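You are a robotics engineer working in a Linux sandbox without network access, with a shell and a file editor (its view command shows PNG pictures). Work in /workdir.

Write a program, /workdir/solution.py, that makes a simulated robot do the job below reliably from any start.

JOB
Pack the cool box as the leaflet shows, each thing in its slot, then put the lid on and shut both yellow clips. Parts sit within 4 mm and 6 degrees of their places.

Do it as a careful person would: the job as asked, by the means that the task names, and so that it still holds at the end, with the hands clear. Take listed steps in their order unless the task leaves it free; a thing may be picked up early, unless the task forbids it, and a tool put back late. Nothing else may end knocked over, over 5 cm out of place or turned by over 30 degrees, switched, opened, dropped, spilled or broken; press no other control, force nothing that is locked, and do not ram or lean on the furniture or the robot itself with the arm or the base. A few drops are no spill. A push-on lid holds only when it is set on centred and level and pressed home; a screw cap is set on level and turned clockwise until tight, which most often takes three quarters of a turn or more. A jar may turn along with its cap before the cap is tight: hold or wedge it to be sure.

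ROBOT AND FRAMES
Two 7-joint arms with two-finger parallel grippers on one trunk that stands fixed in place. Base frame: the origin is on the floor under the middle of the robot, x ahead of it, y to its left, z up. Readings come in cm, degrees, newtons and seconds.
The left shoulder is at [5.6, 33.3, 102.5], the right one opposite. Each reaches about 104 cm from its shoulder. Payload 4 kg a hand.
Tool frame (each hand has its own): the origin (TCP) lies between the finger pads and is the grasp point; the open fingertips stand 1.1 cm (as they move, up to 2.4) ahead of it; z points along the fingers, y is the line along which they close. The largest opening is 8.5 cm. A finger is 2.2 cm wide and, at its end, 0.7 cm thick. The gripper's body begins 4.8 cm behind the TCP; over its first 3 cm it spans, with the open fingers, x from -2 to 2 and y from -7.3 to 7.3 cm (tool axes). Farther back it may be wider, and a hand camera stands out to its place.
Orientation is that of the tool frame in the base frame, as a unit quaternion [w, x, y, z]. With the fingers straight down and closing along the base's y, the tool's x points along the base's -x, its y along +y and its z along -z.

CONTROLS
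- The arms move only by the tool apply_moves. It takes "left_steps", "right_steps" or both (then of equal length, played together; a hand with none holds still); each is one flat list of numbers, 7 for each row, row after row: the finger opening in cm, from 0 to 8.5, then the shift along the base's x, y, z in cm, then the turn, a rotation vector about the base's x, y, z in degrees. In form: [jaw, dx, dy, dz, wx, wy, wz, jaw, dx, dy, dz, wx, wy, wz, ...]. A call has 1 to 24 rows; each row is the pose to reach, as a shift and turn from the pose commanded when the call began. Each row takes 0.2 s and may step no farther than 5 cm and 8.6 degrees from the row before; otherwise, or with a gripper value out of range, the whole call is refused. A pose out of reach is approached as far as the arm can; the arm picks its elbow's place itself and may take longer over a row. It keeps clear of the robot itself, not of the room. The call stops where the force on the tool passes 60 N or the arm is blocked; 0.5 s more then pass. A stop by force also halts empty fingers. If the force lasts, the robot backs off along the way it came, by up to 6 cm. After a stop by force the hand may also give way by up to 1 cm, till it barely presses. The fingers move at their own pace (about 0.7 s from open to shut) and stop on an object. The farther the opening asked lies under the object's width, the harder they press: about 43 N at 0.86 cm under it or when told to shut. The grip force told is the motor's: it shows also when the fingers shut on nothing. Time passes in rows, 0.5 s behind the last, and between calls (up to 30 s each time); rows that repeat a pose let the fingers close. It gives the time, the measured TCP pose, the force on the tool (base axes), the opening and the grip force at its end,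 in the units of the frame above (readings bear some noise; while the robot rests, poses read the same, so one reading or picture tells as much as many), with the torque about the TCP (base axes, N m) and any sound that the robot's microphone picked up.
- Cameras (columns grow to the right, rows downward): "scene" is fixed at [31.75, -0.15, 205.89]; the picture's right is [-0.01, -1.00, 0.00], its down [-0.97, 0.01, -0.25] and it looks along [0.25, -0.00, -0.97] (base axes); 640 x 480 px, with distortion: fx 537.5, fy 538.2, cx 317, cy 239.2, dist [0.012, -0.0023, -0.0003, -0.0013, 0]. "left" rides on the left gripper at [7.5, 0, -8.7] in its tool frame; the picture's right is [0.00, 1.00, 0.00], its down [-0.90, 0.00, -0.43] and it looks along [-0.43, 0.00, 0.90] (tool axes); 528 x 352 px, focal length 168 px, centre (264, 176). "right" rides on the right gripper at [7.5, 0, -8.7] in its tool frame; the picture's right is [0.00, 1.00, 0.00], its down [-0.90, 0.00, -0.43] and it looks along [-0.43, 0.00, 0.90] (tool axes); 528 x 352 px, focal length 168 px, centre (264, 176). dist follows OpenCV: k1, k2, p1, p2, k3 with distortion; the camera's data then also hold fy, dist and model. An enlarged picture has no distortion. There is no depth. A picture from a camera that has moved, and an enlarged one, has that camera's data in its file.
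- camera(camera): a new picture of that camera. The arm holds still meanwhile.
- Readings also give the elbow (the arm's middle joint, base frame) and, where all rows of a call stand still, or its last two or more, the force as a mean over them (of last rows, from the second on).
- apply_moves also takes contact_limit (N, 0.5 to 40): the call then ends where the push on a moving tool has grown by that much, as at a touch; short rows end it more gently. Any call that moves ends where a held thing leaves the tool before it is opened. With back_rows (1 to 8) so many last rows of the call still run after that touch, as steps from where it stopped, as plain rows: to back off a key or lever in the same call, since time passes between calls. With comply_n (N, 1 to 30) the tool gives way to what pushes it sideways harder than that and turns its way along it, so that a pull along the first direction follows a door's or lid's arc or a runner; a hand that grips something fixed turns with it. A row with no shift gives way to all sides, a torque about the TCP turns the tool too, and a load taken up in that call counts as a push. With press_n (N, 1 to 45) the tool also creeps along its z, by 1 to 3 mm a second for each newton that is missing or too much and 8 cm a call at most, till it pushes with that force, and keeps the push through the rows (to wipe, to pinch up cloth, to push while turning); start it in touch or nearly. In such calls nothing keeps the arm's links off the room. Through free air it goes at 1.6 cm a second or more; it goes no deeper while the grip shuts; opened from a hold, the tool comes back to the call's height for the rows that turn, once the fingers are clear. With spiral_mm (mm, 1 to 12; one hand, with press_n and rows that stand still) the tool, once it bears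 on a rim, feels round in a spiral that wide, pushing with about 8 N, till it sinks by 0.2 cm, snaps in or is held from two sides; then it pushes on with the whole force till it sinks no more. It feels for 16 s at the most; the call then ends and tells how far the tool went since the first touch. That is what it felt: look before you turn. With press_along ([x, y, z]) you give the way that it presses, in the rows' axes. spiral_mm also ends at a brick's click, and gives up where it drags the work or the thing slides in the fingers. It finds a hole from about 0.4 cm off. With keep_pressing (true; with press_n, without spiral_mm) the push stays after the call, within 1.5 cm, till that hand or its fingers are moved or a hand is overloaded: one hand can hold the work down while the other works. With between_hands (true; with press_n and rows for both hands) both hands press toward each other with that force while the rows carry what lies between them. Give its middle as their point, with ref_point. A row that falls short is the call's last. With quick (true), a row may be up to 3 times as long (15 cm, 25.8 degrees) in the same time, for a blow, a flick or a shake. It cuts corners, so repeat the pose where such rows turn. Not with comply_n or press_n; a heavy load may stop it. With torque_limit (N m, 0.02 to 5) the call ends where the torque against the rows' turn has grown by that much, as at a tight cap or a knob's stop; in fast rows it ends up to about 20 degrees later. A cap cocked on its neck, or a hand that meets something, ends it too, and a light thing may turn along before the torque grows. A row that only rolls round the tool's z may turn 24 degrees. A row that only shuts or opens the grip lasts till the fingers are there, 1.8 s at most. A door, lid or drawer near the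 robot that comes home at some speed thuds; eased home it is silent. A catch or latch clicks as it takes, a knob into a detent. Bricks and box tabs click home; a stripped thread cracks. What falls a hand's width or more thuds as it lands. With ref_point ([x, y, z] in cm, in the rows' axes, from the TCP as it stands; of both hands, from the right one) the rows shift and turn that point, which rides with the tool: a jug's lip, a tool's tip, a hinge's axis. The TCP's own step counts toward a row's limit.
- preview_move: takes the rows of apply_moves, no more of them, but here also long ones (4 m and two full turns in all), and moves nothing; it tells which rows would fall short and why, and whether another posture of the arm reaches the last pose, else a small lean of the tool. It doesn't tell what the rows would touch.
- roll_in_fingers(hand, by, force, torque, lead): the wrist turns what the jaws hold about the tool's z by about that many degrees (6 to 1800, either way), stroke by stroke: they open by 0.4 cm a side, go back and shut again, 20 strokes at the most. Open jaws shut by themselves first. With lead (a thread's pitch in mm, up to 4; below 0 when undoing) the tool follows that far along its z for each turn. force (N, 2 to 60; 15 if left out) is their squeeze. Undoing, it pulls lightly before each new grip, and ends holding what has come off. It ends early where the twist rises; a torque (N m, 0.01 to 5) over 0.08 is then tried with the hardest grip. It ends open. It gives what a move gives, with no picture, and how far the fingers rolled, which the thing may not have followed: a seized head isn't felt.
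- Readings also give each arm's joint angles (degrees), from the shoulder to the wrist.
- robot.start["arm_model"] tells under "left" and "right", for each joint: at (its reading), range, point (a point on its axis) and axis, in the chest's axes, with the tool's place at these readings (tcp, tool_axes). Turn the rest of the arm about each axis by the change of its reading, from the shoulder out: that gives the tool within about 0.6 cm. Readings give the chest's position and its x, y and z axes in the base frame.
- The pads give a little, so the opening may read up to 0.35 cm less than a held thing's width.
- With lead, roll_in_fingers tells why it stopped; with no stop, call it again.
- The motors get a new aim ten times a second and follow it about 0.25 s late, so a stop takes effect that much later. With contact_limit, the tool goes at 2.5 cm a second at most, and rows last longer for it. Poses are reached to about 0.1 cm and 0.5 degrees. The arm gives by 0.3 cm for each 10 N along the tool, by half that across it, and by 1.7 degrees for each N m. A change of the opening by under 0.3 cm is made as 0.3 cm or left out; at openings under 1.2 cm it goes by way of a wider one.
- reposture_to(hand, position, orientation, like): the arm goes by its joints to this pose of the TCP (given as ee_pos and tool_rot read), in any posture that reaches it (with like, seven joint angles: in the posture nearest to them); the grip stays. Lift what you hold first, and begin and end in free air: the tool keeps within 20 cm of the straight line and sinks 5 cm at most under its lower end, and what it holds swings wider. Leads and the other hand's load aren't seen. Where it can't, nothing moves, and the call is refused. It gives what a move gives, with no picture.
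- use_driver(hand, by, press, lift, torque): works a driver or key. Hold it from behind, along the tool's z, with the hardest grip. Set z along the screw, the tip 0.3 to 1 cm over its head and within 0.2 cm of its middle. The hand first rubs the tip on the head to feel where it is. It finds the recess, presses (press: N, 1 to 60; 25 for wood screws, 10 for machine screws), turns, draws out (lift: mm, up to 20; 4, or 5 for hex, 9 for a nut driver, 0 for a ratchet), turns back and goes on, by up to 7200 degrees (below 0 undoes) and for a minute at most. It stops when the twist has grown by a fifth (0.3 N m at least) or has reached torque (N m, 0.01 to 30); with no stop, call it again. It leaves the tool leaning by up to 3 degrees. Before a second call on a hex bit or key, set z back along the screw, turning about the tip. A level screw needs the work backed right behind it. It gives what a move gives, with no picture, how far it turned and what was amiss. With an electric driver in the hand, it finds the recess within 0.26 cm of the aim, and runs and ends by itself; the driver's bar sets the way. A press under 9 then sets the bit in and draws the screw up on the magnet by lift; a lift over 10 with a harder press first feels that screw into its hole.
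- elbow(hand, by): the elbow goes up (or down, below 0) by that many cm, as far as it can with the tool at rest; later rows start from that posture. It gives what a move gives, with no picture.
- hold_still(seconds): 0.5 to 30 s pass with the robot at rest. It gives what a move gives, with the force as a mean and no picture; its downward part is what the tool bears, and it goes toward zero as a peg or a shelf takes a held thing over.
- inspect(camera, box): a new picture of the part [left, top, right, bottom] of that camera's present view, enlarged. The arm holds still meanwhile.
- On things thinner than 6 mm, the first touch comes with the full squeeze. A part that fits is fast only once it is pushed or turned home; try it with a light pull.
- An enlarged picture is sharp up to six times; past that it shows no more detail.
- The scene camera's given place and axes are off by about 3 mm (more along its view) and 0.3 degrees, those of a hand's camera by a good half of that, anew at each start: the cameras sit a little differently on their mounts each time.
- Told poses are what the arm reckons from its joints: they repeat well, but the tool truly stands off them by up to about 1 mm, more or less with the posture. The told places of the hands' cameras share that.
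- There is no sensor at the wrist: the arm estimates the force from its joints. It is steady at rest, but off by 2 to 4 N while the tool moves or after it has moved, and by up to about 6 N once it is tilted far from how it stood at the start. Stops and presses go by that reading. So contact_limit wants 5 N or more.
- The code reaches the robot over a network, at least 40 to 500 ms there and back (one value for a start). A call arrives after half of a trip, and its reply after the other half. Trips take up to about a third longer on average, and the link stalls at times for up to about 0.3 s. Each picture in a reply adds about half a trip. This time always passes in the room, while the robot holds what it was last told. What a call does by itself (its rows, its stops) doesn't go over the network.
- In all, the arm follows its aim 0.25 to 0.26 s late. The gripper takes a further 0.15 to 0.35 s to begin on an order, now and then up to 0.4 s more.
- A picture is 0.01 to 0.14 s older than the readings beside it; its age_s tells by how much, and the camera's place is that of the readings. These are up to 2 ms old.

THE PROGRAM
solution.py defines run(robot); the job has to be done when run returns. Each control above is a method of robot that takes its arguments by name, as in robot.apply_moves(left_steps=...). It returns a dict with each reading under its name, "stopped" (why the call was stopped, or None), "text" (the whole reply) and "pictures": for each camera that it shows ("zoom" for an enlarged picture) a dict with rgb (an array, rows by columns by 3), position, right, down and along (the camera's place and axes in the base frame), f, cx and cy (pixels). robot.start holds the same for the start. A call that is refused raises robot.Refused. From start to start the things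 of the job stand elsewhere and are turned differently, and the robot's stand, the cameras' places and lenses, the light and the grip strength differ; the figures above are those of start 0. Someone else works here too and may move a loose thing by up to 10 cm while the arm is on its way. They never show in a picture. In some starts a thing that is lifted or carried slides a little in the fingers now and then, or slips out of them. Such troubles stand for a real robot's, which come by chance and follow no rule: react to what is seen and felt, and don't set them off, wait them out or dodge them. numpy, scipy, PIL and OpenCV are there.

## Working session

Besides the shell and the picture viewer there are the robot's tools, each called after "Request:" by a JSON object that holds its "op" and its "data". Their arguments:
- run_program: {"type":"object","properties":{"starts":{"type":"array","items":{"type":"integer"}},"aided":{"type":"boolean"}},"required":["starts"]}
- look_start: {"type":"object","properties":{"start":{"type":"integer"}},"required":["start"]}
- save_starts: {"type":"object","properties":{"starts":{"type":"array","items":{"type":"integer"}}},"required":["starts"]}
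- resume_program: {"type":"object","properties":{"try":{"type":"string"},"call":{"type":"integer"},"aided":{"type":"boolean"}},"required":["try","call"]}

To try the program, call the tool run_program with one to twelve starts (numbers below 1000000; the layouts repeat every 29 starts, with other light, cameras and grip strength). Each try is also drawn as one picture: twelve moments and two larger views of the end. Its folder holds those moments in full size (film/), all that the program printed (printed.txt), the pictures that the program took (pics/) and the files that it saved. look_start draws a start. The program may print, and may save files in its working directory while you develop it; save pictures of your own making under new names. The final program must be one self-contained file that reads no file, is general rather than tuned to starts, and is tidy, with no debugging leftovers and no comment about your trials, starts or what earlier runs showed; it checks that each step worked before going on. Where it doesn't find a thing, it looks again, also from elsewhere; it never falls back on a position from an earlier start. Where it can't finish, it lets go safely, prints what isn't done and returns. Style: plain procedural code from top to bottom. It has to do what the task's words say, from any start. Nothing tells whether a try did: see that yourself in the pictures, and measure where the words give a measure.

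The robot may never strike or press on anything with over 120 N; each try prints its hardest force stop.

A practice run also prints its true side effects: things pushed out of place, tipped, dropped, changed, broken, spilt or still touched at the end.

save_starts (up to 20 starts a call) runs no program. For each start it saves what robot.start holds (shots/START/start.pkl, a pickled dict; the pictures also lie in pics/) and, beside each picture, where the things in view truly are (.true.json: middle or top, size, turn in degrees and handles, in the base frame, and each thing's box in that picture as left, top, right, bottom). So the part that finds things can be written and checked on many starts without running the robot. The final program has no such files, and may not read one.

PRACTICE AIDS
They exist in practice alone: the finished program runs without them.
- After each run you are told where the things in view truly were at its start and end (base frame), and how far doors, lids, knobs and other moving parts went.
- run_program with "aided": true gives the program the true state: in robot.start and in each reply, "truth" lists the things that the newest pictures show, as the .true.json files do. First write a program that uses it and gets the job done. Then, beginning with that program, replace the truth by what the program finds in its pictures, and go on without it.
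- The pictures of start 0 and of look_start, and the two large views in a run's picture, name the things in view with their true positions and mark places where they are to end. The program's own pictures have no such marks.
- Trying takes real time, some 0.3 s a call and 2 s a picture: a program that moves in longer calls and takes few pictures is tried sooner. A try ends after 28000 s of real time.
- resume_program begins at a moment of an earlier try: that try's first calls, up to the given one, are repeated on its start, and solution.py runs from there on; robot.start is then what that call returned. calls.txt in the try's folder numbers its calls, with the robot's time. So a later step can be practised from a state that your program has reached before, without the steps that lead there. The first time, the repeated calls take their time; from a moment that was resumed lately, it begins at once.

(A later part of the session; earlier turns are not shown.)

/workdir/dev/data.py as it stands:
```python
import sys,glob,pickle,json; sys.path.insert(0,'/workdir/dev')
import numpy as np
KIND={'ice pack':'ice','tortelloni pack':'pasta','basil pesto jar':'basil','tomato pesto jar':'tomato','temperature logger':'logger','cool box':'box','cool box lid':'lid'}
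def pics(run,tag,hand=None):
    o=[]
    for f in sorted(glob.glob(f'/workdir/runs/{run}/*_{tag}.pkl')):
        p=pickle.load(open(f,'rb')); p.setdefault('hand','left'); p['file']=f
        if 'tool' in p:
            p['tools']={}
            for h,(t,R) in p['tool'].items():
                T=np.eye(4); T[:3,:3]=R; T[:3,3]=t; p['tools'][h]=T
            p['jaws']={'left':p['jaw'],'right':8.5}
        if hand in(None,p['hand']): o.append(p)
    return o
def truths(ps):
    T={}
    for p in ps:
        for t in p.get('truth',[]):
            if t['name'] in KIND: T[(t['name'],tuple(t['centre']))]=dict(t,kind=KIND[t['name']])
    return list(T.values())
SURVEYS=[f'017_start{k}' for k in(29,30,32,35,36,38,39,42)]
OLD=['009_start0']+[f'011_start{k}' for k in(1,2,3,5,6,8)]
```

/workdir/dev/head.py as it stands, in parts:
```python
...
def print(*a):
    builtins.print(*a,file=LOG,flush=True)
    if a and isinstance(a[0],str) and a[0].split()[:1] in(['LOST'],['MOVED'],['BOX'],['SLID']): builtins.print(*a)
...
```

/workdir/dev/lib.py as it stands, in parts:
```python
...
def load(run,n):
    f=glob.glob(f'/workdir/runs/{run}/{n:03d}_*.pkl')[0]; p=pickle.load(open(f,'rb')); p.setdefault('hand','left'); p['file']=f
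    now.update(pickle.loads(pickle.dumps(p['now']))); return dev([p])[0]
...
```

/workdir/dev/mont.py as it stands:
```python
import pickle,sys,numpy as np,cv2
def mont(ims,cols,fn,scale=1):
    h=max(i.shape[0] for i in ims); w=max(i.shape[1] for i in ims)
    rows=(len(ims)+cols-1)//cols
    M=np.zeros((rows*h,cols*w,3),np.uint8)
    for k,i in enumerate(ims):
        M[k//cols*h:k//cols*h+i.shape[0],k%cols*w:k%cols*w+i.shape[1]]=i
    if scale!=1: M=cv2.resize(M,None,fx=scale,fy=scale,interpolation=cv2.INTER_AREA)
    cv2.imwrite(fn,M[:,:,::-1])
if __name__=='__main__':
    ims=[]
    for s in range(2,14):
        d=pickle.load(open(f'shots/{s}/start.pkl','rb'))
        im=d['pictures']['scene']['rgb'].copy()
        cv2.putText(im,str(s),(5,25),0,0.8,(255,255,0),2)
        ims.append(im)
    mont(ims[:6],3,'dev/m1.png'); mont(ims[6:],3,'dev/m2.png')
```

Request:
{"op": "run_program", "data": {"starts": [116,122,123,127,89,100,97,88,92,61,67,95], "aided": true}}

```text
start 116: the program ran to its end; ended at 863 s after 398 calls; force stops 0; side effects: none; picture: runs/025_start116/film.png
truly, at the start (base frame, cm): cool box middle [70.1, -5.1, 81.0], turned -100.0 degrees; ice pack middle [83.6, 20.7, 79.5], turned -106.0 degrees; ice pack middle [67.5, 47.8, 79.5], turned -87.0 degrees; ice pack middle [63.7, 29.0, 79.5], turned -5.0 degrees; tortelloni pack middle [75.3, 28.6, 79.5], turned -92.0 degrees; tortelloni pack middle [78.1, 37.2, 79.5], turned -93.0 degrees; basil pesto jar middle [57.1, 19.6, 78.0], turned -84.0 degrees; tomato pesto jar middle [55.5, 29.6, 78.0], turned -109.0 degrees; basil pesto jar middle [54.2, 41.4, 78.0], turned -63.0 degrees; temperature logger middle [60.5, 42.1, 78.4], turned -165.0 degrees; cool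 box lid middle [70.0, -41.5, 77.2], turned 0.0 degrees; cool box right clip middle [67.0, -23.0, 84.6], turned to 115.0 degrees (shut 0.0, open 115.0); cool box left clip middle [73.3, 12.8, 84.6], turned to 115.0 degrees (shut 0.0, open 115.0)
truly, at the end (base frame, cm): cool box middle [70.1, -5.1, 81.0], turned -100.0 degrees; ice pack middle [83.7, 20.6, 79.5], turned -106.0 degrees; ice pack middle [67.8, 48.0, 79.5], turned -88.0 degrees; ice pack middle [63.9, 29.0, 79.5], turned -5.0 degrees; tortelloni pack middle [75.3, 28.6, 79.5], turned -92.0 degrees; tortelloni pack middle [78.1, 37.2, 79.5], turned -93.0 degrees; basil pesto jar middle [56.3, 19.4, 78.0], turned -76.0 degrees; tomato pesto jar middle [55.6, 28.7, 78.0], turned -105.0 degrees; basil pesto jar middle [54.2, 41.4, 78.0], turned -63.0 degrees; temperature logger middle [60.8, 44.2, 78.4], turned 118.0 degrees; cool box lid middle [70.0, -41.5, 77.2], turned 0.0 degrees; cool box left clip middle [73.3, 12.8, 84.6], turned to 115.0 degrees (shut 0.0, open 115.0); cool box right clip middle [67.0, -23.0, 84.6], turned to 115.0 degrees (shut 0.0, open 115.0)
truly, parts that move: cool box right clip turns from 0 (shut) to 115 (open) degrees: 115 at the start, 115 to 115 on the way, 115 at the end; cool box left clip turns from 0 (shut) to 115 (open) degrees: 115 at the start, 115 to 115 on the way, 115 at the end
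SLIP ice 6 z 6.3 shift [0.1 0.  0. ] tilt 0 turn 0 pic 3
SLIP logger 35 z 9.4 shift [-2.   0.9  0. ] tilt 0 turn -77 pic 8
SLIP basil 47 z 8.4 shift [0. 0. 0.] tilt 0 turn 5 pic 11
SLIP basil 50 z 8.5 shift [-0.8 -0.1  0. ] tilt 0 turn 9 pic 13
SLIP tomato 52 z 9.0 shift [ 0.1 -0.9  0. ] tilt 0 turn 9 pic 15
lifts 56

start 122: the program ran to its end; ended at 970 s after 398 calls; force stops 0; side effects: none; picture: runs/025_start122/film.png
truly, at the start (base frame, cm): cool box middle [68.8, -3.0, 81.0], turned -72.0 degrees; ice pack middle [74.6, 20.9, 79.5], turned -95.0 degrees; ice pack middle [79.9, 45.2, 79.5], turned -88.0 degrees; ice pack middle [62.2, 28.3, 79.5], turned 5.0 degrees; tortelloni pack middle [74.3, 28.7, 79.5], turned -93.0 degrees; tortelloni pack middle [76.4, 37.6, 79.5], turned -83.0 degrees; basil pesto jar middle [53.3, 21.6, 78.0], turned -92.0 degrees; tomato pesto jar middle [54.8, 30.4, 78.0], turned -94.0 degrees; basil pesto jar middle [55.1, 41.8, 78.0], turned -73.0 degrees; temperature logger middle [64.7, 45.2, 78.4], turned -160.0 degrees; cool box lid middle [72.1, -43.5, 77.2], turned -10.0 degrees; cool box left clip middle [63.2, 14.2, 84.6], turned to 115.0 degrees (shut 0.0, open 115.0); cool box right clip middle [74.5, -20.3, 84.6], turned to 115.0 degrees (shut 0.0, open 115.0)
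truly, at the end (base frame, cm): cool box middle [68.8, -3.0, 81.0], turned -72.0 degrees; ice pack middle [76.8, 20.8, 79.5], turned -93.0 degrees; ice pack middle [84.5, 45.6, 79.5], turned -88.0 degrees; ice pack middle [62.3, 28.4, 79.5], turned 5.0 degrees; tortelloni pack middle [74.3, 28.7, 79.5], turned -93.0 degrees; tortelloni pack middle [76.4, 37.6, 79.5], turned -83.0 degrees; basil pesto jar middle [53.5, 21.8, 78.0], turned -90.0 degrees; tomato pesto jar middle [54.2, 31.3, 78.0], turned -102.0 degrees; basil pesto jar middle [55.1, 41.8, 78.0], turned -73.0 degrees; temperature logger middle [64.8, 45.1, 78.4], turned -160.0 degrees; cool box lid middle [72.1, -43.5, 77.2], turned -10.0 degrees; cool box left clip middle [63.2, 14.2, 84.6], turned to 115.0 degrees (shut 0.0, open 115.0)
truly, parts that move: cool box left clip turns from 0 (shut) to 115 (open) degrees: 115 at the start, 115 to 115 on the way, 115 at the end; cool box right clip turns from 0 (shut) to 115 (open) degrees: 115 at the start, 115 to 115 on the way, 115 at the end
SLIP ice 4 z 8.0 shift [1.7 0.2 0. ] tilt 0 turn 2 pic 3
SLIP ice 18 z 15.2 shift [3.2 0.3 0. ] tilt 0 turn 0 pic 6
SLIP ice 19 z 14.8 shift [ 1.2 -0.1  0. ] tilt 0 turn 0 pic 8
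SLIP tomato 51 z 9.1 shift [-0.5  0.6  0. ] tilt 0 turn 18 pic 14
lifts 56

start 123: the program ran to its end; ended at 843 s after 394 calls; force stops 0; side effects: none; picture: runs/025_start123/film.png
truly, at the start (base frame, cm): cool box middle [67.0, -3.6, 81.0], turned -102.0 degrees; ice pack middle [81.1, 19.2, 79.5], turned -85.0 degrees; ice pack middle [77.6, 44.6, 79.5], turned -84.0 degrees; ice pack middle [63.1, 27.4, 79.5], turned -1.0 degrees; tortelloni pack middle [78.9, 28.6, 79.5], turned -81.0 degrees; tortelloni pack middle [75.9, 38.1, 79.5], turned -88.0 degrees; basil pesto jar middle [56.4, 20.3, 78.0], turned -80.0 degrees; tomato pesto jar middle [53.7, 30.2, 78.0], turned -83.0 degrees; basil pesto jar middle [54.8, 41.1, 78.0], turned -76.0 degrees; temperature logger middle [61.5, 39.3, 78.4], turned 179.0 degrees; cool box lid middle [68.3, -40.5, 77.2], turned 12.0 degrees; cool box right clip middle [63.1, -21.3, 84.6], turned to 115.0 degrees (shut 0.0, open 115.0); cool box left clip middle [70.9, 14.1, 84.6], turned to 115.0 degrees (shut 0.0, open 115.0)
truly, at the end (base frame, cm): cool box middle [67.0, -3.6, 81.0], turned -102.0 degrees; ice pack middle [81.6, 18.9, 79.5], turned -86.0 degrees; ice pack middle [78.3, 44.7, 79.5], turned -84.0 degrees; ice pack middle [63.4, 27.4, 79.5], turned -1.0 degrees; tortelloni pack middle [78.9, 28.6, 79.5], turned -81.0 degrees; tortelloni pack middle [75.9, 38.1, 79.5], turned -88.0 degrees; basil pesto jar middle [56.9, 20.3, 78.0], turned -78.0 degrees; tomato pesto jar middle [53.8, 30.2, 78.0], turned -78.0 degrees; basil pesto jar middle [54.8, 41.1, 78.0], turned -76.0 degrees; temperature logger middle [61.6, 39.5, 78.4], turned 179.0 degrees; cool box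 lid middle [68.3, -40.5, 77.2], turned 12.0 degrees; cool box left clip middle [70.9, 14.1, 84.6], turned to 115.0 degrees (shut 0.0, open 115.0); cool box right clip middle [63.1, -21.3, 84.6], turned to 115.0 degrees (shut 0.0, open 115.0)
truly, parts that move: cool box right clip turns from 0 (shut) to 115 (open) degrees: 115 at the start, 115 to 115 on the way, 115 at the end; cool box left clip turns from 0 (shut) to 115 (open) degrees: 115 at the start, 115 to 115 on the way, 115 at the end
SLIP ice 11 z 7.1 shift [ 0.5 -0.1  0. ] tilt 0 turn -1 pic 3
SLIP ice 14 z 14.9 shift [ 0.1 -0.   0. ] tilt 0 turn 0 pic 6
SLIP ice 27 z 5.7 shift [-0.   0.1  0. ] tilt 0 turn 0 pic 9
lifts 56

start 127: the program ran to its end; ended at 886 s after 403 calls; force stops 0; side effects: none; picture: runs/025_start127/film.png
truly, at the start (base frame, cm): cool box middle [65.6, -4.1, 81.0], turned -97.0 degrees; ice pack middle [80.1, 17.8, 79.5], turned -99.0 degrees; ice pack middle [75.0, 48.3, 79.5], turned -111.0 degrees; ice pack middle [64.7, 26.0, 79.5], turned -10.0 degrees; tortelloni pack middle [78.7, 28.9, 79.5], turned -96.0 degrees; tortelloni pack middle [79.8, 37.3, 79.5], turned -87.0 degrees; basil pesto jar middle [56.5, 19.8, 78.0], turned -57.0 degrees; tomato pesto jar middle [54.6, 30.0, 78.0], turned -85.0 degrees; basil pesto jar middle [55.6, 37.9, 78.0], turned -102.0 degrees; temperature logger middle [64.1, 38.0, 78.4], turned -179.0 degrees; cool box lid middle [66.5, -38.6, 77.2], turned 2.0 degrees; cool box left clip middle [67.7, 13.9, 84.6], turned to 115.0 degrees (shut 0.0, open 115.0); cool box right clip middle [63.5, -22.1, 84.6], turned to 115.0 degrees (shut 0.0, open 115.0)
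truly, at the end (base frame, cm): cool box middle [65.6, -4.1, 81.0], turned -97.0 degrees; ice pack middle [80.1, 17.5, 79.5], turned -99.0 degrees; ice pack middle [78.1, 47.4, 79.5], turned -118.0 degrees; ice pack middle [64.6, 25.6, 79.5], turned -10.0 degrees; tortelloni pack middle [78.7, 28.9, 79.5], turned -96.0 degrees; tortelloni pack middle [79.8, 37.3, 79.5], turned 112.0 degrees; basil pesto jar middle [56.5, 19.7, 78.0], turned -62.0 degrees; tomato pesto jar middle [54.2, 29.2, 78.0], turned -85.0 degrees; basil pesto jar middle [55.6, 37.9, 78.0], turned -102.0 degrees; temperature logger middle [63.8, 39.9, 74.8], turned -26.0 degrees; cool box lid middle [66.5, -38.6, 77.2], turned 2.0 degrees; cool box left clip middle [67.7, 13.9, 84.6], turned to 115.0 degrees (shut 0.0, open 115.0); cool box right clip middle [63.5, -22.1, 84.6], turned to 115.0 degrees (shut 0.0, open 115.0)
truly, parts that move: cool box left clip turns from 0 (shut) to 115 (open) degrees: 115 at the start, 115 to 115 on the way, 115 at the end; cool box right clip turns from 0 (shut) to 115 (open) degrees: 115 at the start, 115 to 115 on the way, 115 at the end
SLIP ice 9 z 10.4 shift [0.1 0.  0. ] tilt 0 turn 0 pic 3
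SLIP ice 13 z 11.2 shift [ 0.1 -0.2  0. ] tilt 0 turn 0 pic 6
SLIP ice 16 z 10.3 shift [0.1 0.3 0. ] tilt 0 turn 0 pic 8
SLIP ice 23 z 9.6 shift [3.  0.2 0. ] tilt 0 turn -7 pic 10
SLIP logger 44 z 12.7 shift [-1.9 -0.3 -3.6] tilt 90 turn -27 pic 14
SLIP tomato 53 z 8.0 shift [-0.6 -0.5  0. ] tilt 0 turn -15 pic 17
lifts 56

start 89: the program ran to its end; ended at 815 s after 324 calls; force stops 0; side effects: none; picture: runs/025_start89/film.png
truly, at the start (base frame, cm): cool box middle [65.0, -1.2, 81.0], turned -86.0 degrees; ice pack middle [80.0, 22.9, 79.5], turned -93.0 degrees; ice pack middle [72.1, 47.7, 79.5], turned -92.0 degrees; ice pack middle [61.9, 29.8, 79.5], turned 0.0 degrees; tortelloni pack middle [81.5, 29.3, 79.5], turned -87.0 degrees; tortelloni pack middle [75.4, 38.0, 79.5], turned -85.0 degrees; basil pesto jar middle [52.8, 21.8, 78.0], turned -92.0 degrees; tomato pesto jar middle [54.4, 29.0, 78.0], turned -82.0 degrees; basil pesto jar middle [54.6, 37.7, 78.0], turned -96.0 degrees; temperature logger middle [60.5, 43.1, 78.4], turned 166.0 degrees; cool box lid middle [67.4, -34.2, 77.2], turned -4.0 degrees; cool box right clip middle [66.2, -19.3, 84.6], turned to 115.0 degrees (shut 0.0, open 115.0); cool box left clip middle [63.9, 16.9, 84.6], turned to 115.0 degrees (shut 0.0, open 115.0)
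truly, at the end (base frame, cm): cool box middle [65.0, -1.3, 81.0], turned -87.0 degrees; ice pack middle [79.3, 20.2, 75.1], turned -93.0 degrees; ice pack middle [72.7, 47.5, 79.5], turned -91.0 degrees; ice pack middle [63.2, 30.7, 75.1], turned -56.0 degrees; tortelloni pack middle [81.5, 29.3, 79.5], turned 173.0 degrees; tortelloni pack middle [75.4, 38.0, 79.5], turned -112.0 degrees; basil pesto jar middle [53.0, 22.1, 78.0], turned -95.0 degrees; tomato pesto jar middle [54.1, 29.5, 78.0], turned -89.0 degrees; basil pesto jar middle [54.6, 37.7, 78.0], turned -96.0 degrees; temperature logger middle [60.5, 42.6, 78.4], turned 166.0 degrees; cool box lid middle [67.4, -34.2, 77.2], turned -4.0 degrees; cool box left clip middle [63.9, 16.8, 84.6], turned to 115.0 degrees (shut 0.0, open 115.0)
truly, parts that move: cool box right clip turns from 0 (shut) to 115 (open) degrees: 115 at the start, 115 to 115 on the way, 115 at the end; cool box left clip turns from 0 (shut) to 115 (open) degrees: 115 at the start, 115 to 115 on the way, 115 at the end
missed ice
SLIP ice 8 z 6.2 shift [ 0.3 -0.1  0. ] tilt 0 turn 0 pic 5
SLIP ice 16 z 5.7 shift [ 0.3 -0.1  0. ] tilt 0 turn 1 pic 7
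SLIP ice 24 z 8.5 shift [-0.8  1.2 -4.4] tilt 90 turn 35 pic 9
SLIP basil 36 z 7.5 shift [-0.3  0.2  0. ] tilt 0 turn 82 pic 13
lifts 46

start 100: the program ran to its end; ended at 834 s after 395 calls; force stops 0; side effects: none; picture: runs/025_start100/film.png
truly, at the start (base frame, cm): cool box middle [66.3, -2.6, 81.0], turned -96.0 degrees; ice pack middle [78.6, 22.3, 79.5], turned -91.0 degrees; ice pack middle [66.4, 48.4, 79.5], turned -87.0 degrees; ice pack middle [62.7, 28.7, 79.5], turned 4.0 degrees; tortelloni pack middle [77.8, 29.6, 79.5], turned -89.0 degrees; tortelloni pack middle [74.2, 38.1, 79.5], turned -94.0 degrees; basil pesto jar middle [56.6, 19.3, 78.0], turned -88.0 degrees; tomato pesto jar middle [54.4, 28.9, 78.0], turned -93.0 degrees; basil pesto jar middle [57.9, 42.5, 78.0], turned -87.0 degrees; temperature logger middle [57.3, 35.5, 78.4], turned -161.0 degrees; cool box lid middle [71.6, -39.7, 77.2], turned -2.0 degrees; cool box left clip middle [68.2, 15.4, 84.6], turned to 115.0 degrees (shut 0.0, open 115.0); cool box right clip middle [64.4, -20.6, 84.6], turned to 115.0 degrees (shut 0.0, open 115.0)
truly, at the end (base frame, cm): cool box middle [66.3, -2.6, 81.0], turned -96.0 degrees; ice pack middle [78.6, 22.2, 79.5], turned -91.0 degrees; ice pack middle [66.5, 48.5, 79.5], turned -87.0 degrees; ice pack middle [62.5, 30.8, 79.5], turned 8.0 degrees; tortelloni pack middle [77.8, 29.6, 79.5], turned -89.0 degrees; tortelloni pack middle [74.2, 38.1, 79.5], turned -94.0 degrees; basil pesto jar middle [55.9, 19.5, 78.0], turned -88.0 degrees; tomato pesto jar middle [54.7, 28.8, 78.0], turned -93.0 degrees; basil pesto jar middle [57.9, 42.5, 78.0], turned -87.0 degrees; temperature logger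 middle [57.5, 35.6, 78.4], turned -161.0 degrees; cool box lid middle [71.6, -39.7, 77.2], turned -2.0 degrees; cool box left clip middle [68.2, 15.4, 84.6], turned to 115.0 degrees (shut 0.0, open 115.0); cool box right clip middle [64.4, -20.6, 84.6], turned to 115.0 degrees (shut 0.0, open 115.0)
truly, parts that move: cool box left clip turns from 0 (shut) to 115 (open) degrees: 115 at the start, 115 to 115 on the way, 115 at the end; cool box right clip turns from 0 (shut) to 115 (open) degrees: 115 at the start, 115 to 115 on the way, 115 at the end
SLIP ice 10 z 6.5 shift [0.1 0.  0. ] tilt 0 turn 0 pic 3
SLIP ice 26 z 10.5 shift [-2.1 -0.2  0. ] tilt 0 turn 4 pic 7
SLIP ice 33 z 5.7 shift [0. 0. 0.] tilt 0 turn 0 pic 9
lifts 56

start 97: the program ran to its end; ended at 747 s after 352 calls; force stops 0; side effects: none; picture: runs/025_start97/film.png
truly, at the start (base frame, cm): cool box middle [71.0, -4.1, 81.0], turned -102.0 degrees; ice pack middle [83.0, 19.5, 79.5], turned -97.0 degrees; ice pack middle [67.2, 48.7, 79.5], turned -92.0 degrees; ice pack middle [62.0, 27.6, 79.5], turned 1.0 degrees; tortelloni pack middle [74.3, 28.9, 79.5], turned -84.0 degrees; tortelloni pack middle [76.1, 37.3, 79.5], turned -87.0 degrees; basil pesto jar middle [55.2, 20.3, 78.0], turned -86.0 degrees; tomato pesto jar middle [55.7, 30.1, 78.0], turned -93.0 degrees; basil pesto jar middle [57.2, 41.6, 78.0], turned -99.0 degrees; temperature logger middle [63.7, 42.6, 78.4], turned -176.0 degrees; cool box lid middle [67.5, -43.3, 77.2], turned 3.0 degrees; cool box right clip middle [67.1, -21.8, 84.6], turned to 115.0 degrees (shut 0.0, open 115.0); cool box left clip middle [74.9, 13.6, 84.6], turned to 115.0 degrees (shut 0.0, open 115.0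)
truly, at the end (base frame, cm): cool box middle [71.0, -4.1, 81.0], turned -102.0 degrees; ice pack middle [84.2, 20.1, 75.1], turned 83.0 degrees; ice pack middle [67.4, 48.8, 79.5], turned -92.0 degrees; ice pack middle [62.1, 27.6, 79.5], turned 2.0 degrees; tortelloni pack middle [74.3, 29.0, 79.5], turned -9.0 degrees; tortelloni pack middle [76.1, 37.3, 79.5], turned -87.0 degrees; basil pesto jar middle [55.5, 20.4, 78.0], turned -83.0 degrees; tomato pesto jar middle [55.7, 30.0, 78.0], turned -92.0 degrees; basil pesto jar middle [57.2, 41.6, 78.0], turned -99.0 degrees; temperature logger middle [63.8, 42.4, 78.4], turned -176.0 degrees; cool box lid middle [67.5, -43.3, 77.2], turned 3.0 degrees; cool box left clip middle [74.9, 13.6, 84.6], turned to 115.0 degrees (shut 0.0, open 115.0); cool box right clip middle [67.1, -21.8, 84.6], turned to 115.0 degrees (shut 0.0, open 115.0)
truly, parts that move: cool box right clip turns from 0 (shut) to 115 (open) degrees: 115 at the start, 115 to 115 on the way, 115 at the end; cool box left clip turns from 0 (shut) to 115 (open) degrees: 115 at the start, 115 to 115 on the way, 115 at the end
SLIP ice 2 z 16.5 shift [-1.7 -0.1  0. ] tilt 0 turn -2 pic 3
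SLIP ice 7 z 14.7 shift [ 2.8  0.9 -4.4] tilt 90 turn 2 pic 5
lifts 51

start 88: the program ran to its end; ended at 871 s after 388 calls; force stops 0; side effects: none; picture: runs/025_start88/film.png
truly, at the start (base frame, cm): cool box middle [66.6, -3.9, 81.0], turned -99.0 degrees; ice pack middle [74.5, 20.1, 79.5], turned -98.0 degrees; ice pack middle [77.7, 48.3, 79.5], turned -77.0 degrees; ice pack middle [63.2, 24.9, 79.5], turned -3.0 degrees; tortelloni pack middle [78.1, 28.2, 79.5], turned -84.0 degrees; tortelloni pack middle [75.4, 38.5, 79.5], turned -89.0 degrees; basil pesto jar middle [54.9, 19.3, 78.0], turned -105.0 degrees; tomato pesto jar middle [53.2, 30.3, 78.0], turned -98.0 degrees; basil pesto jar middle [55.2, 40.5, 78.0], turned -100.0 degrees; temperature logger middle [62.4, 45.8, 78.4], turned -179.0 degrees; cool box lid middle [67.5, -40.0, 77.2], turned -5.0 degrees; cool box left clip middle [69.4, 14.0, 84.6], turned to 115.0 degrees (shut 0.0, open 115.0); cool box right clip middle [63.8, -21.8, 84.6], turned to 115.0 degrees (shut 0.0, open 115.0)
truly, at the end (base frame, cm): cool box middle [66.6, -3.9, 81.0], turned -99.0 degrees; ice pack middle [75.1, 20.2, 79.5], turned -98.0 degrees; ice pack middle [78.5, 48.4, 79.5], turned -77.0 degrees; ice pack middle [63.1, 25.1, 79.5], turned -3.0 degrees; tortelloni pack middle [78.1, 28.2, 79.5], turned -84.0 degrees; tortelloni pack middle [75.4, 38.5, 79.5], turned -89.0 degrees; basil pesto jar middle [55.2, 19.4, 78.0], turned -105.0 degrees; tomato pesto jar middle [53.5, 30.6, 78.0], turned -101.0 degrees; basil pesto jar middle [55.2, 40.5, 78.0], turned -100.0 degrees; temperature logger middle [59.2, 52.9, 74.8], turned 32.0 degrees; cool box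 lid middle [67.5, -40.0, 77.2], turned -5.0 degrees; cool box left clip middle [69.4, 14.0, 84.6], turned to 115.0 degrees (shut 0.0, open 115.0); cool box right clip middle [63.8, -21.8, 84.6], turned to 115.0 degrees (shut 0.0, open 115.0)
truly, parts that move: cool box left clip turns from 0 (shut) to 115 (open) degrees: 115 at the start, 115 to 115 on the way, 115 at the end; cool box right clip turns from 0 (shut) to 115 (open) degrees: 115 at the start, 115 to 115 on the way, 115 at the end
SLIP logger 42 z 6.2 shift [-0.9  0.   0. ] tilt 0 turn -3 pic 6
SLIP logger 44 z 7.2 shift [-6.1 -3.4 -3.6] tilt 90 turn 34 pic 8
SLIP tomato 54 z 6.2 shift [0.1 0.3 0. ] tilt 0 turn 15 pic 11
lifts 56

start 92: the program ran to its end; ended at 891 s after 390 calls; force stops 0; side effects: none; picture: runs/025_start92/film.png
truly, at the start (base frame, cm): cool box middle [70.1, -3.5, 81.0], turned -93.0 degrees; ice pack middle [84.4, 22.8, 79.5], turned -94.0 degrees; ice pack middle [66.1, 48.1, 79.5], turned -89.0 degrees; ice pack middle [63.4, 29.4, 79.5], turned 1.0 degrees; tortelloni pack middle [75.2, 29.6, 79.5], turned -91.0 degrees; tortelloni pack middle [81.0, 37.4, 79.5], turned -90.0 degrees; basil pesto jar middle [53.4, 19.8, 78.0], turned -102.0 degrees; tomato pesto jar middle [55.3, 28.7, 78.0], turned -94.0 degrees; basil pesto jar middle [56.3, 36.4, 78.0], turned -94.0 degrees; temperature logger middle [69.3, 37.9, 78.4], turned 179.0 degrees; cool box lid middle [70.3, -41.3, 77.2], turned -9.0 degrees; cool box right clip middle [69.1, -21.6, 84.6], turned to 115.0 degrees (shut 0.0, open 115.0); cool box left clip middle [71.1, 14.6, 84.6], turned to 115.0 degrees (shut 0.0, open 115.0)
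truly, at the end (base frame, cm): cool box middle [70.1, -3.5, 81.0], turned -93.0 degrees; ice pack middle [84.5, 22.6, 79.5], turned -94.0 degrees; ice pack middle [66.9, 48.0, 79.5], turned -89.0 degrees; ice pack middle [63.5, 29.2, 79.5], turned 1.0 degrees; tortelloni pack middle [75.2, 29.6, 79.5], turned -91.0 degrees; tortelloni pack middle [81.4, 37.3, 79.5], turned 158.0 degrees; basil pesto jar middle [53.1, 19.8, 78.0], turned -104.0 degrees; tomato pesto jar middle [55.2, 29.0, 78.0], turned -95.0 degrees; basil pesto jar middle [56.3, 36.4, 78.0], turned -94.0 degrees; temperature logger middle [69.4, 37.8, 78.4], turned 179.0 degrees; cool box lid middle [70.3, -41.3, 77.2], turned -9.0 degrees; cool box left clip middle [71.1, 14.6, 84.6], turned to 115.0 degrees (shut 0.0, open 115.0)
truly, parts that move: cool box right clip turns from 0 (shut) to 115 (open) degrees: 115 at the start, 115 to 115 on the way, 115 at the end; cool box left clip turns from 0 (shut) to 115 (open) degrees: 115 at the start, 115 to 115 on the way, 115 at the end
SLIP ice 9 z 7.6 shift [0.1 0.  0. ] tilt 0 turn 0 pic 3
SLIP tomato 52 z 5.2 shift [0.  0.1 0. ] tilt 0 turn -69 pic 10
lifts 56

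start 61: the program ran to its end; ended at 828 s after 390 calls; force stops 0; side effects: none; picture: runs/025_start61/film.png
truly, at the start (base frame, cm): cool box middle [68.3, -3.2, 81.0], turned -75.0 degrees; ice pack middle [75.4, 21.0, 79.5], turned -90.0 degrees; ice pack middle [76.6, 48.1, 79.5], turned -124.0 degrees; ice pack middle [62.3, 29.4, 79.5], turned 7.0 degrees; tortelloni pack middle [81.8, 27.1, 79.5], turned -89.0 degrees; tortelloni pack middle [75.2, 36.1, 79.5], turned -81.0 degrees; basil pesto jar middle [53.1, 21.2, 78.0], turned -85.0 degrees; tomato pesto jar middle [54.0, 29.6, 78.0], turned -83.0 degrees; basil pesto jar middle [57.2, 42.2, 78.0], turned -94.0 degrees; temperature logger middle [63.4, 41.7, 78.4], turned 177.0 degrees; cool box lid middle [68.4, -41.4, 77.2], turned 13.0 degrees; cool box right clip middle [73.1, -20.7, 84.6], turned to 115.0 degrees (shut 0.0, open 115.0); cool box left clip middle [63.4, 14.2, 84.6], turned to 115.0 degrees (shut 0.0, open 115.0)
truly, at the end (base frame, cm): cool box middle [68.3, -3.2, 81.0], turned -75.0 degrees; ice pack middle [75.8, 21.1, 79.5], turned -90.0 degrees; ice pack middle [76.5, 48.0, 79.5], turned -124.0 degrees; ice pack middle [62.5, 28.9, 79.5], turned 5.0 degrees; tortelloni pack middle [81.8, 27.2, 79.5], turned -85.0 degrees; tortelloni pack middle [75.2, 36.1, 79.5], turned -81.0 degrees; basil pesto jar middle [53.3, 21.2, 78.0], turned -83.0 degrees; tomato pesto jar middle [54.0, 29.7, 78.0], turned -74.0 degrees; basil pesto jar middle [57.2, 42.2, 78.0], turned -94.0 degrees; temperature logger middle [63.2, 41.3, 78.4], turned 176.0 degrees; cool box lid middle [68.4, -41.4, 77.2], turned 13.0 degrees; cool box left clip middle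 [63.4, 14.2, 84.6], turned to 115.0 degrees (shut 0.0, open 115.0)
truly, parts that move: cool box right clip turns from 0 (shut) to 115 (open) degrees: 115 at the start, 115 to 115 on the way, 115 at the end; cool box left clip turns from 0 (shut) to 115 (open) degrees: 115 at the start, 115 to 115 on the way, 115 at the end
SLIP ice 29 z 10.5 shift [0.4 0.1 0. ] tilt 0 turn -2 pic 5
SLIP ice 30 z 5.8 shift [ 0. -0.  0.] tilt 0 turn 0 pic 7
lifts 56

start 67: the program ran to its end; ended at 783 s after 345 calls; force stops 0; side effects: none; picture: runs/025_start67/film.png
truly, at the start (base frame, cm): cool box middle [65.5, -4.1, 81.0], turned -85.0 degrees; ice pack middle [78.4, 21.0, 79.5], turned -98.0 degrees; ice pack middle [73.9, 45.8, 79.5], turned -101.0 degrees; ice pack middle [64.8, 26.5, 79.5], turned 8.0 degrees; tortelloni pack middle [76.6, 28.6, 79.5], turned -89.0 degrees; tortelloni pack middle [77.8, 37.7, 79.5], turned -89.0 degrees; basil pesto jar middle [57.7, 20.1, 78.0], turned -78.0 degrees; tomato pesto jar middle [52.9, 29.8, 78.0], turned -89.0 degrees; basil pesto jar middle [54.1, 41.4, 78.0], turned -113.0 degrees; temperature logger middle [60.2, 44.0, 78.4], turned -180.0 degrees; cool box lid middle [70.9, -42.4, 77.2], turned 16.0 degrees; cool box right clip middle [67.1, -22.2, 84.6], turned to 115.0 degrees (shut 0.0, open 115.0); cool box left clip middle [63.9, 13.9, 84.6], turned to 115.0 degrees (shut 0.0, open 115.0)
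truly, at the end (base frame, cm): cool box middle [65.5, -4.1, 81.0], turned -85.0 degrees; ice pack middle [78.4, 21.0, 79.5], turned -99.0 degrees; ice pack middle [73.6, 45.9, 79.5], turned -101.0 degrees; ice pack middle [65.0, 26.7, 79.5], turned 8.0 degrees; tortelloni pack middle [76.6, 28.6, 79.5], turned -89.0 degrees; tortelloni pack middle [77.8, 37.7, 79.5], turned -89.0 degrees; basil pesto jar middle [57.2, 20.1, 78.0], turned -76.0 degrees; tomato pesto jar middle [53.0, 29.7, 78.0], turned -94.0 degrees; basil pesto jar middle [54.1, 41.4, 78.0], turned -113.0 degrees; temperature logger middle [60.4, 49.4, 76.0], turned 174.0 degrees; cool box lid middle [70.9, -42.4, 77.2], turned 16.0 degrees; cool box left clip middle [63.9, 13.9, 84.6], turned to 115.0 degrees (shut 0.0, open 115.0); cool box right clip middle [67.1, -22.2, 84.6], turned to 115.0 degrees (shut 0.0, open 115.0)
truly, parts that move: cool box right clip turns from 0 (shut) to 115 (open) degrees: 115 at the start, 115 to 115 on the way, 115 at the end; cool box left clip turns from 0 (shut) to 115 (open) degrees: 115 at the start, 115 to 115 on the way, 115 at the end
SLIP ice 6 z 5.8 shift [-0.1  0.1  0. ] tilt 0 turn -1 pic 3
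SLIP ice 11 z 9.9 shift [ 0.  -0.1  0. ] tilt 0 turn 0 pic 5
SLIP ice 20 z 5.3 shift [0.1 0.  0. ] tilt 0 turn 0 pic 8
SLIP logger 35 z 6.1 shift [-5.4  0.2 -2.4] tilt 90 turn -6 pic 12
SLIP basil 36 z 7.5 shift [-0.3  0.1  0. ] tilt 0 turn 8 pic 15
lifts 47

start 95: the program ran to its end; ended at 856 s after 405 calls; force stops 0; side effects: none; picture: runs/025_start95/film.png
truly, at the start (base frame, cm): cool box middle [67.0, -4.7, 81.0], turned -101.0 degrees; ice pack middle [75.2, 20.6, 79.5], turned -105.0 degrees; ice pack middle [77.1, 48.8, 79.5], turned -122.0 degrees; ice pack middle [63.1, 25.1, 79.5], turned -2.0 degrees; tortelloni pack middle [74.5, 28.6, 79.5], turned -92.0 degrees; tortelloni pack middle [86.7, 37.2, 79.5], turned -80.0 degrees; basil pesto jar middle [54.5, 21.3, 78.0], turned -92.0 degrees; tomato pesto jar middle [56.9, 29.5, 78.0], turned -106.0 degrees; basil pesto jar middle [57.4, 41.7, 78.0], turned -92.0 degrees; temperature logger middle [75.3, 38.3, 78.4], turned -158.0 degrees; cool box lid middle [69.5, -39.3, 77.2], turned 3.0 degrees; cool box right clip middle [63.5, -22.5, 84.6], turned to 115.0 degrees (shut 0.0, open 115.0); cool box left clip middle [70.4, 13.1, 84.6], turned to 115.0 degrees (shut 0.0, open 115.0)
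truly, at the end (base frame, cm): cool box middle [67.0, -4.7, 81.0], turned -101.0 degrees; ice pack middle [79.3, 21.0, 79.5], turned -109.0 degrees; ice pack middle [77.5, 49.9, 79.5], turned -122.0 degrees; ice pack middle [63.2, 25.6, 79.5], turned -2.0 degrees; tortelloni pack middle [74.5, 28.6, 79.5], turned -92.0 degrees; tortelloni pack middle [86.7, 37.2, 79.5], turned -80.0 degrees; basil pesto jar middle [54.9, 21.5, 78.0], turned -89.0 degrees; tomato pesto jar middle [56.4, 29.7, 78.0], turned -104.0 degrees; basil pesto jar middle [57.4, 41.7, 78.0], turned -92.0 degrees; temperature logger middle [75.2, 38.4, 78.4], turned -159.0 degrees; cool box lid middle [69.5, -39.3, 77.2], turned 3.0 degrees; cool box left clip middle [70.4, 13.1, 84.6], turned to 115.0 degrees (shut 0.0, open 115.0); cool box right clip middle [63.5, -22.5, 84.6], turned to 115.0 degrees (shut 0.0, open 115.0)
truly, parts that move: cool box right clip turns from 0 (shut) to 115 (open) degrees: 115 at the start, 115 to 115 on the way, 115 at the end; cool box left clip turns from 0 (shut) to 115 (open) degrees: 115 at the start, 115 to 115 on the way, 115 at the end
SLIP ice 1 z 10.4 shift [2.  1.4 0. ] tilt 0 turn -4 pic 3
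SLIP ice 11 z 7.6 shift [1.8 0.1 0. ] tilt 0 turn -1 pic 5
SLIP ice 13 z 9.4 shift [-0.6  1.   0. ] tilt 0 turn 0 pic 8
SLIP ice 29 z 6.6 shift [-0.3  0.1  0. ] tilt 0 turn 0 pic 11
SLIP tomato 52 z 6.1 shift [-0.5 -0.   0. ] tilt 0 turn 12 pic 16
lifts 56
```

```bash
cd /workdir/dev; cp sol_024.py ../solution.py; python3 - <<'E'
from lib import *
ims=[]
for r,n in (('024_start116',54),('024_start116',55),('024_start116',56),('024_start116',39),('024_start116',40),('024_start116',42)):
    p=load(r,n); print(p['src']['file'],p['rgb'].shape); ims.append(cv2.resize(p['src']['rgb'],(660,440)))
cv2.imwrite('m1.png',np.vstack([np.hstack(ims[:3]),np.hstack(ims[3:])])[...,::-1])
E
ls ../runs | head -12; ls ../runs/00*/ | grep -i -E "leaf|zoom" | head; ls ../pics | head -30
```

```text
/workdir/runs/024_start116/054_survey.pkl (352, 528, 3)
/workdir/runs/024_start116/055_survey.pkl (352, 528, 3)
/workdir/runs/024_start116/056_survey.pkl (352, 528, 3)
/workdir/runs/024_start116/039_survey.pkl (352, 528, 3)
/workdir/runs/024_start116/040_survey.pkl (352, 528, 3)
/workdir/runs/024_start116/042_hover.pkl (352, 528, 3)
002_start1
003_start0
004_start0
005_start0
006_start0
007_start0
008_start0
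009_start0
010_start12
010_start2
010_start4
011_start1
leaf.png
leafa.png
leafb.png
leafc.png
leafd.png
```

View /workdir/dev/m1.png

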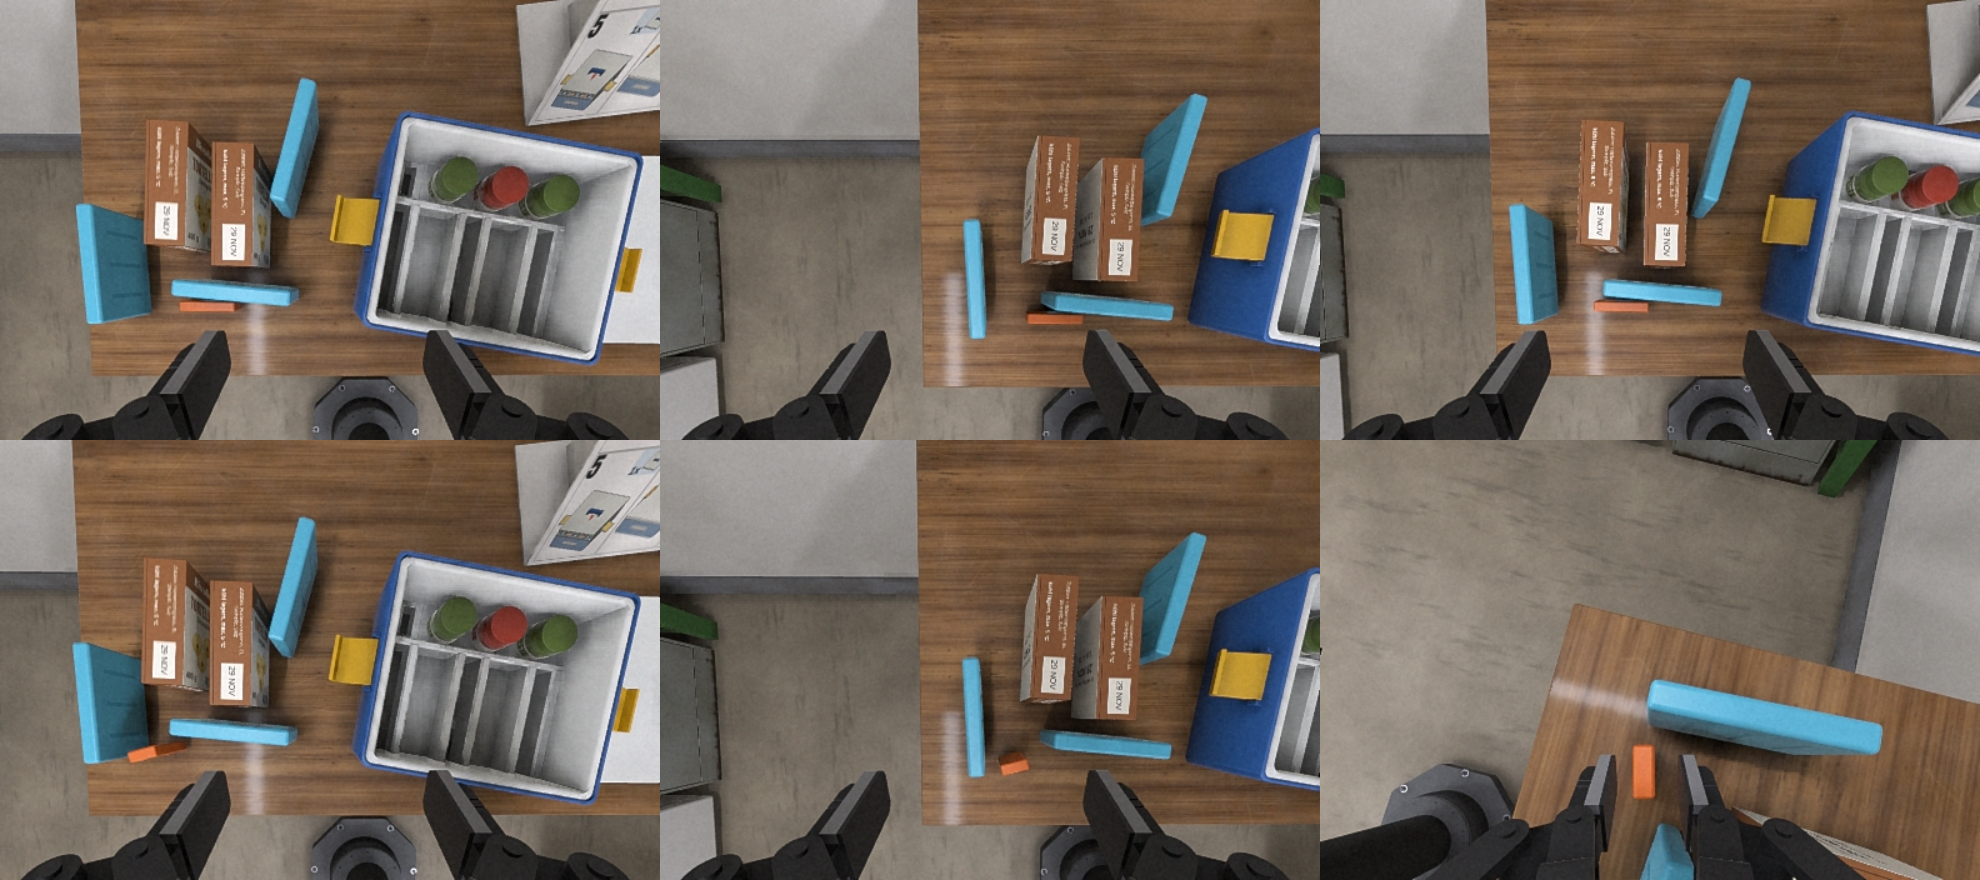

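```bash
cd /workdir/pics; python3 -c "
import cv2
for f in ('leaf','leafa','leafb','leafc','leafd'): print(f,cv2.imread(f+'.png').shape)"; cd ../dev; python3 - <<'E'
from lib import *
ims=[]
for r,n in (('025_start127',14),('025_start88',8),('025_start67',12),('025_start89',9),('025_start97',5),('025_start116',8)):
    p=pickle.load(open(glob.glob(f'/workdir/runs/{r}/{n:03d}_*.pkl')[0],'rb')); ims.append(cv2.resize(p['rgb'][150:330,110:330],(660,540),interpolation=cv2.INTER_CUBIC))
cv2.imwrite('m1.png',np.vstack([np.hstack(ims[:3]),np.hstack(ims[3:])])[...,::-1])
E
```

```text
[ WARN:0@0.006] global loadsave.cpp:275 findDecoder imread_('leaf.png'): can't open/read file: check file path/integrity
Traceback (most recent call last):
  File "<string>", line 3, in <module>
    for f in ('leaf','leafa','leafb','leafc','leafd'): print(f,cv2.imread(f+'.png').shape)
                                                               ^^^^^^^^^^^^^^^^^^^^^^^^^^
AttributeError: 'NoneType' object has no attribute 'shape'
```

View /workdir/dev/m1.png

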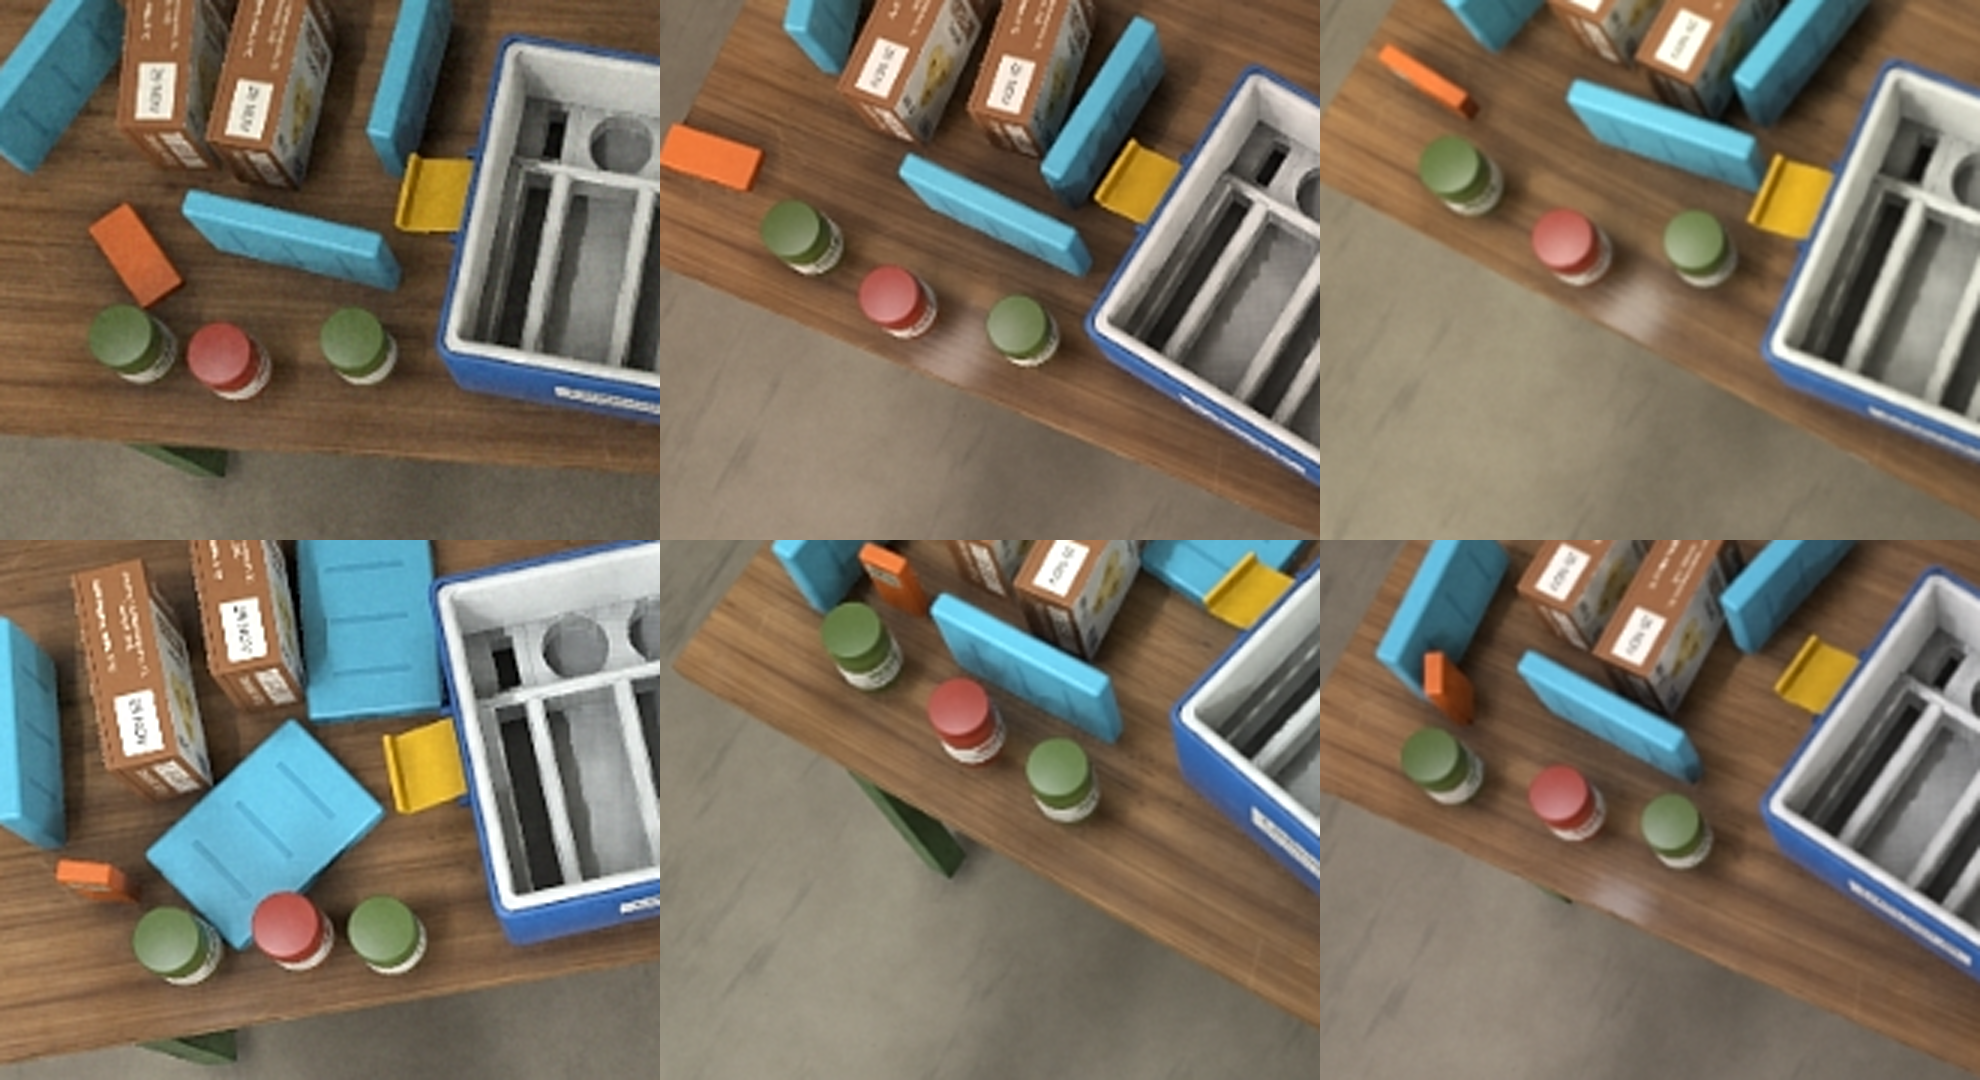

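View /workdir/pics/leaf.png

```text
The path /workdir/pics/leaf.png does not exist. Please provide a valid path.
```

```bash
cd /workdir; find . -name "leaf*.png" | xargs ls -la; ls pics | head
```

```text
-rw-r--r-- 1 agent agent 501063 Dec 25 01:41 ./runs/003_start0/leaf.png
-rw-r--r-- 1 agent agent 518349 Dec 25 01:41 ./runs/003_start0/leafa.png
-rw-r--r-- 1 agent agent 480491 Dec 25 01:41 ./runs/003_start0/leafb.png
-rw-r--r-- 1 agent agent 441037 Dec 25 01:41 ./runs/003_start0/leafc.png
-rw-r--r-- 1 agent agent 448554 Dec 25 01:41 ./runs/003_start0/leafd.png
```

```bash
cd /workdir/runs/003_start0; python3 -c "
import cv2,numpy as np
I=[cv2.imread(f+'.png') for f in ('leafa','leafb','leafc','leafd')]; print([i.shape for i in I])
h=min(i.shape[0] for i in I); w=min(i.shape[1] for i in I); I=[cv2.resize(i,(w,h)) for i in I]
cv2.imwrite('/workdir/dev/m1.png',np.vstack([np.hstack(I[:2]),np.hstack(I[2:])]))"
```

```text
[(480, 640, 3), (480, 640, 3), (480, 640, 3), (480, 640, 3)]
```

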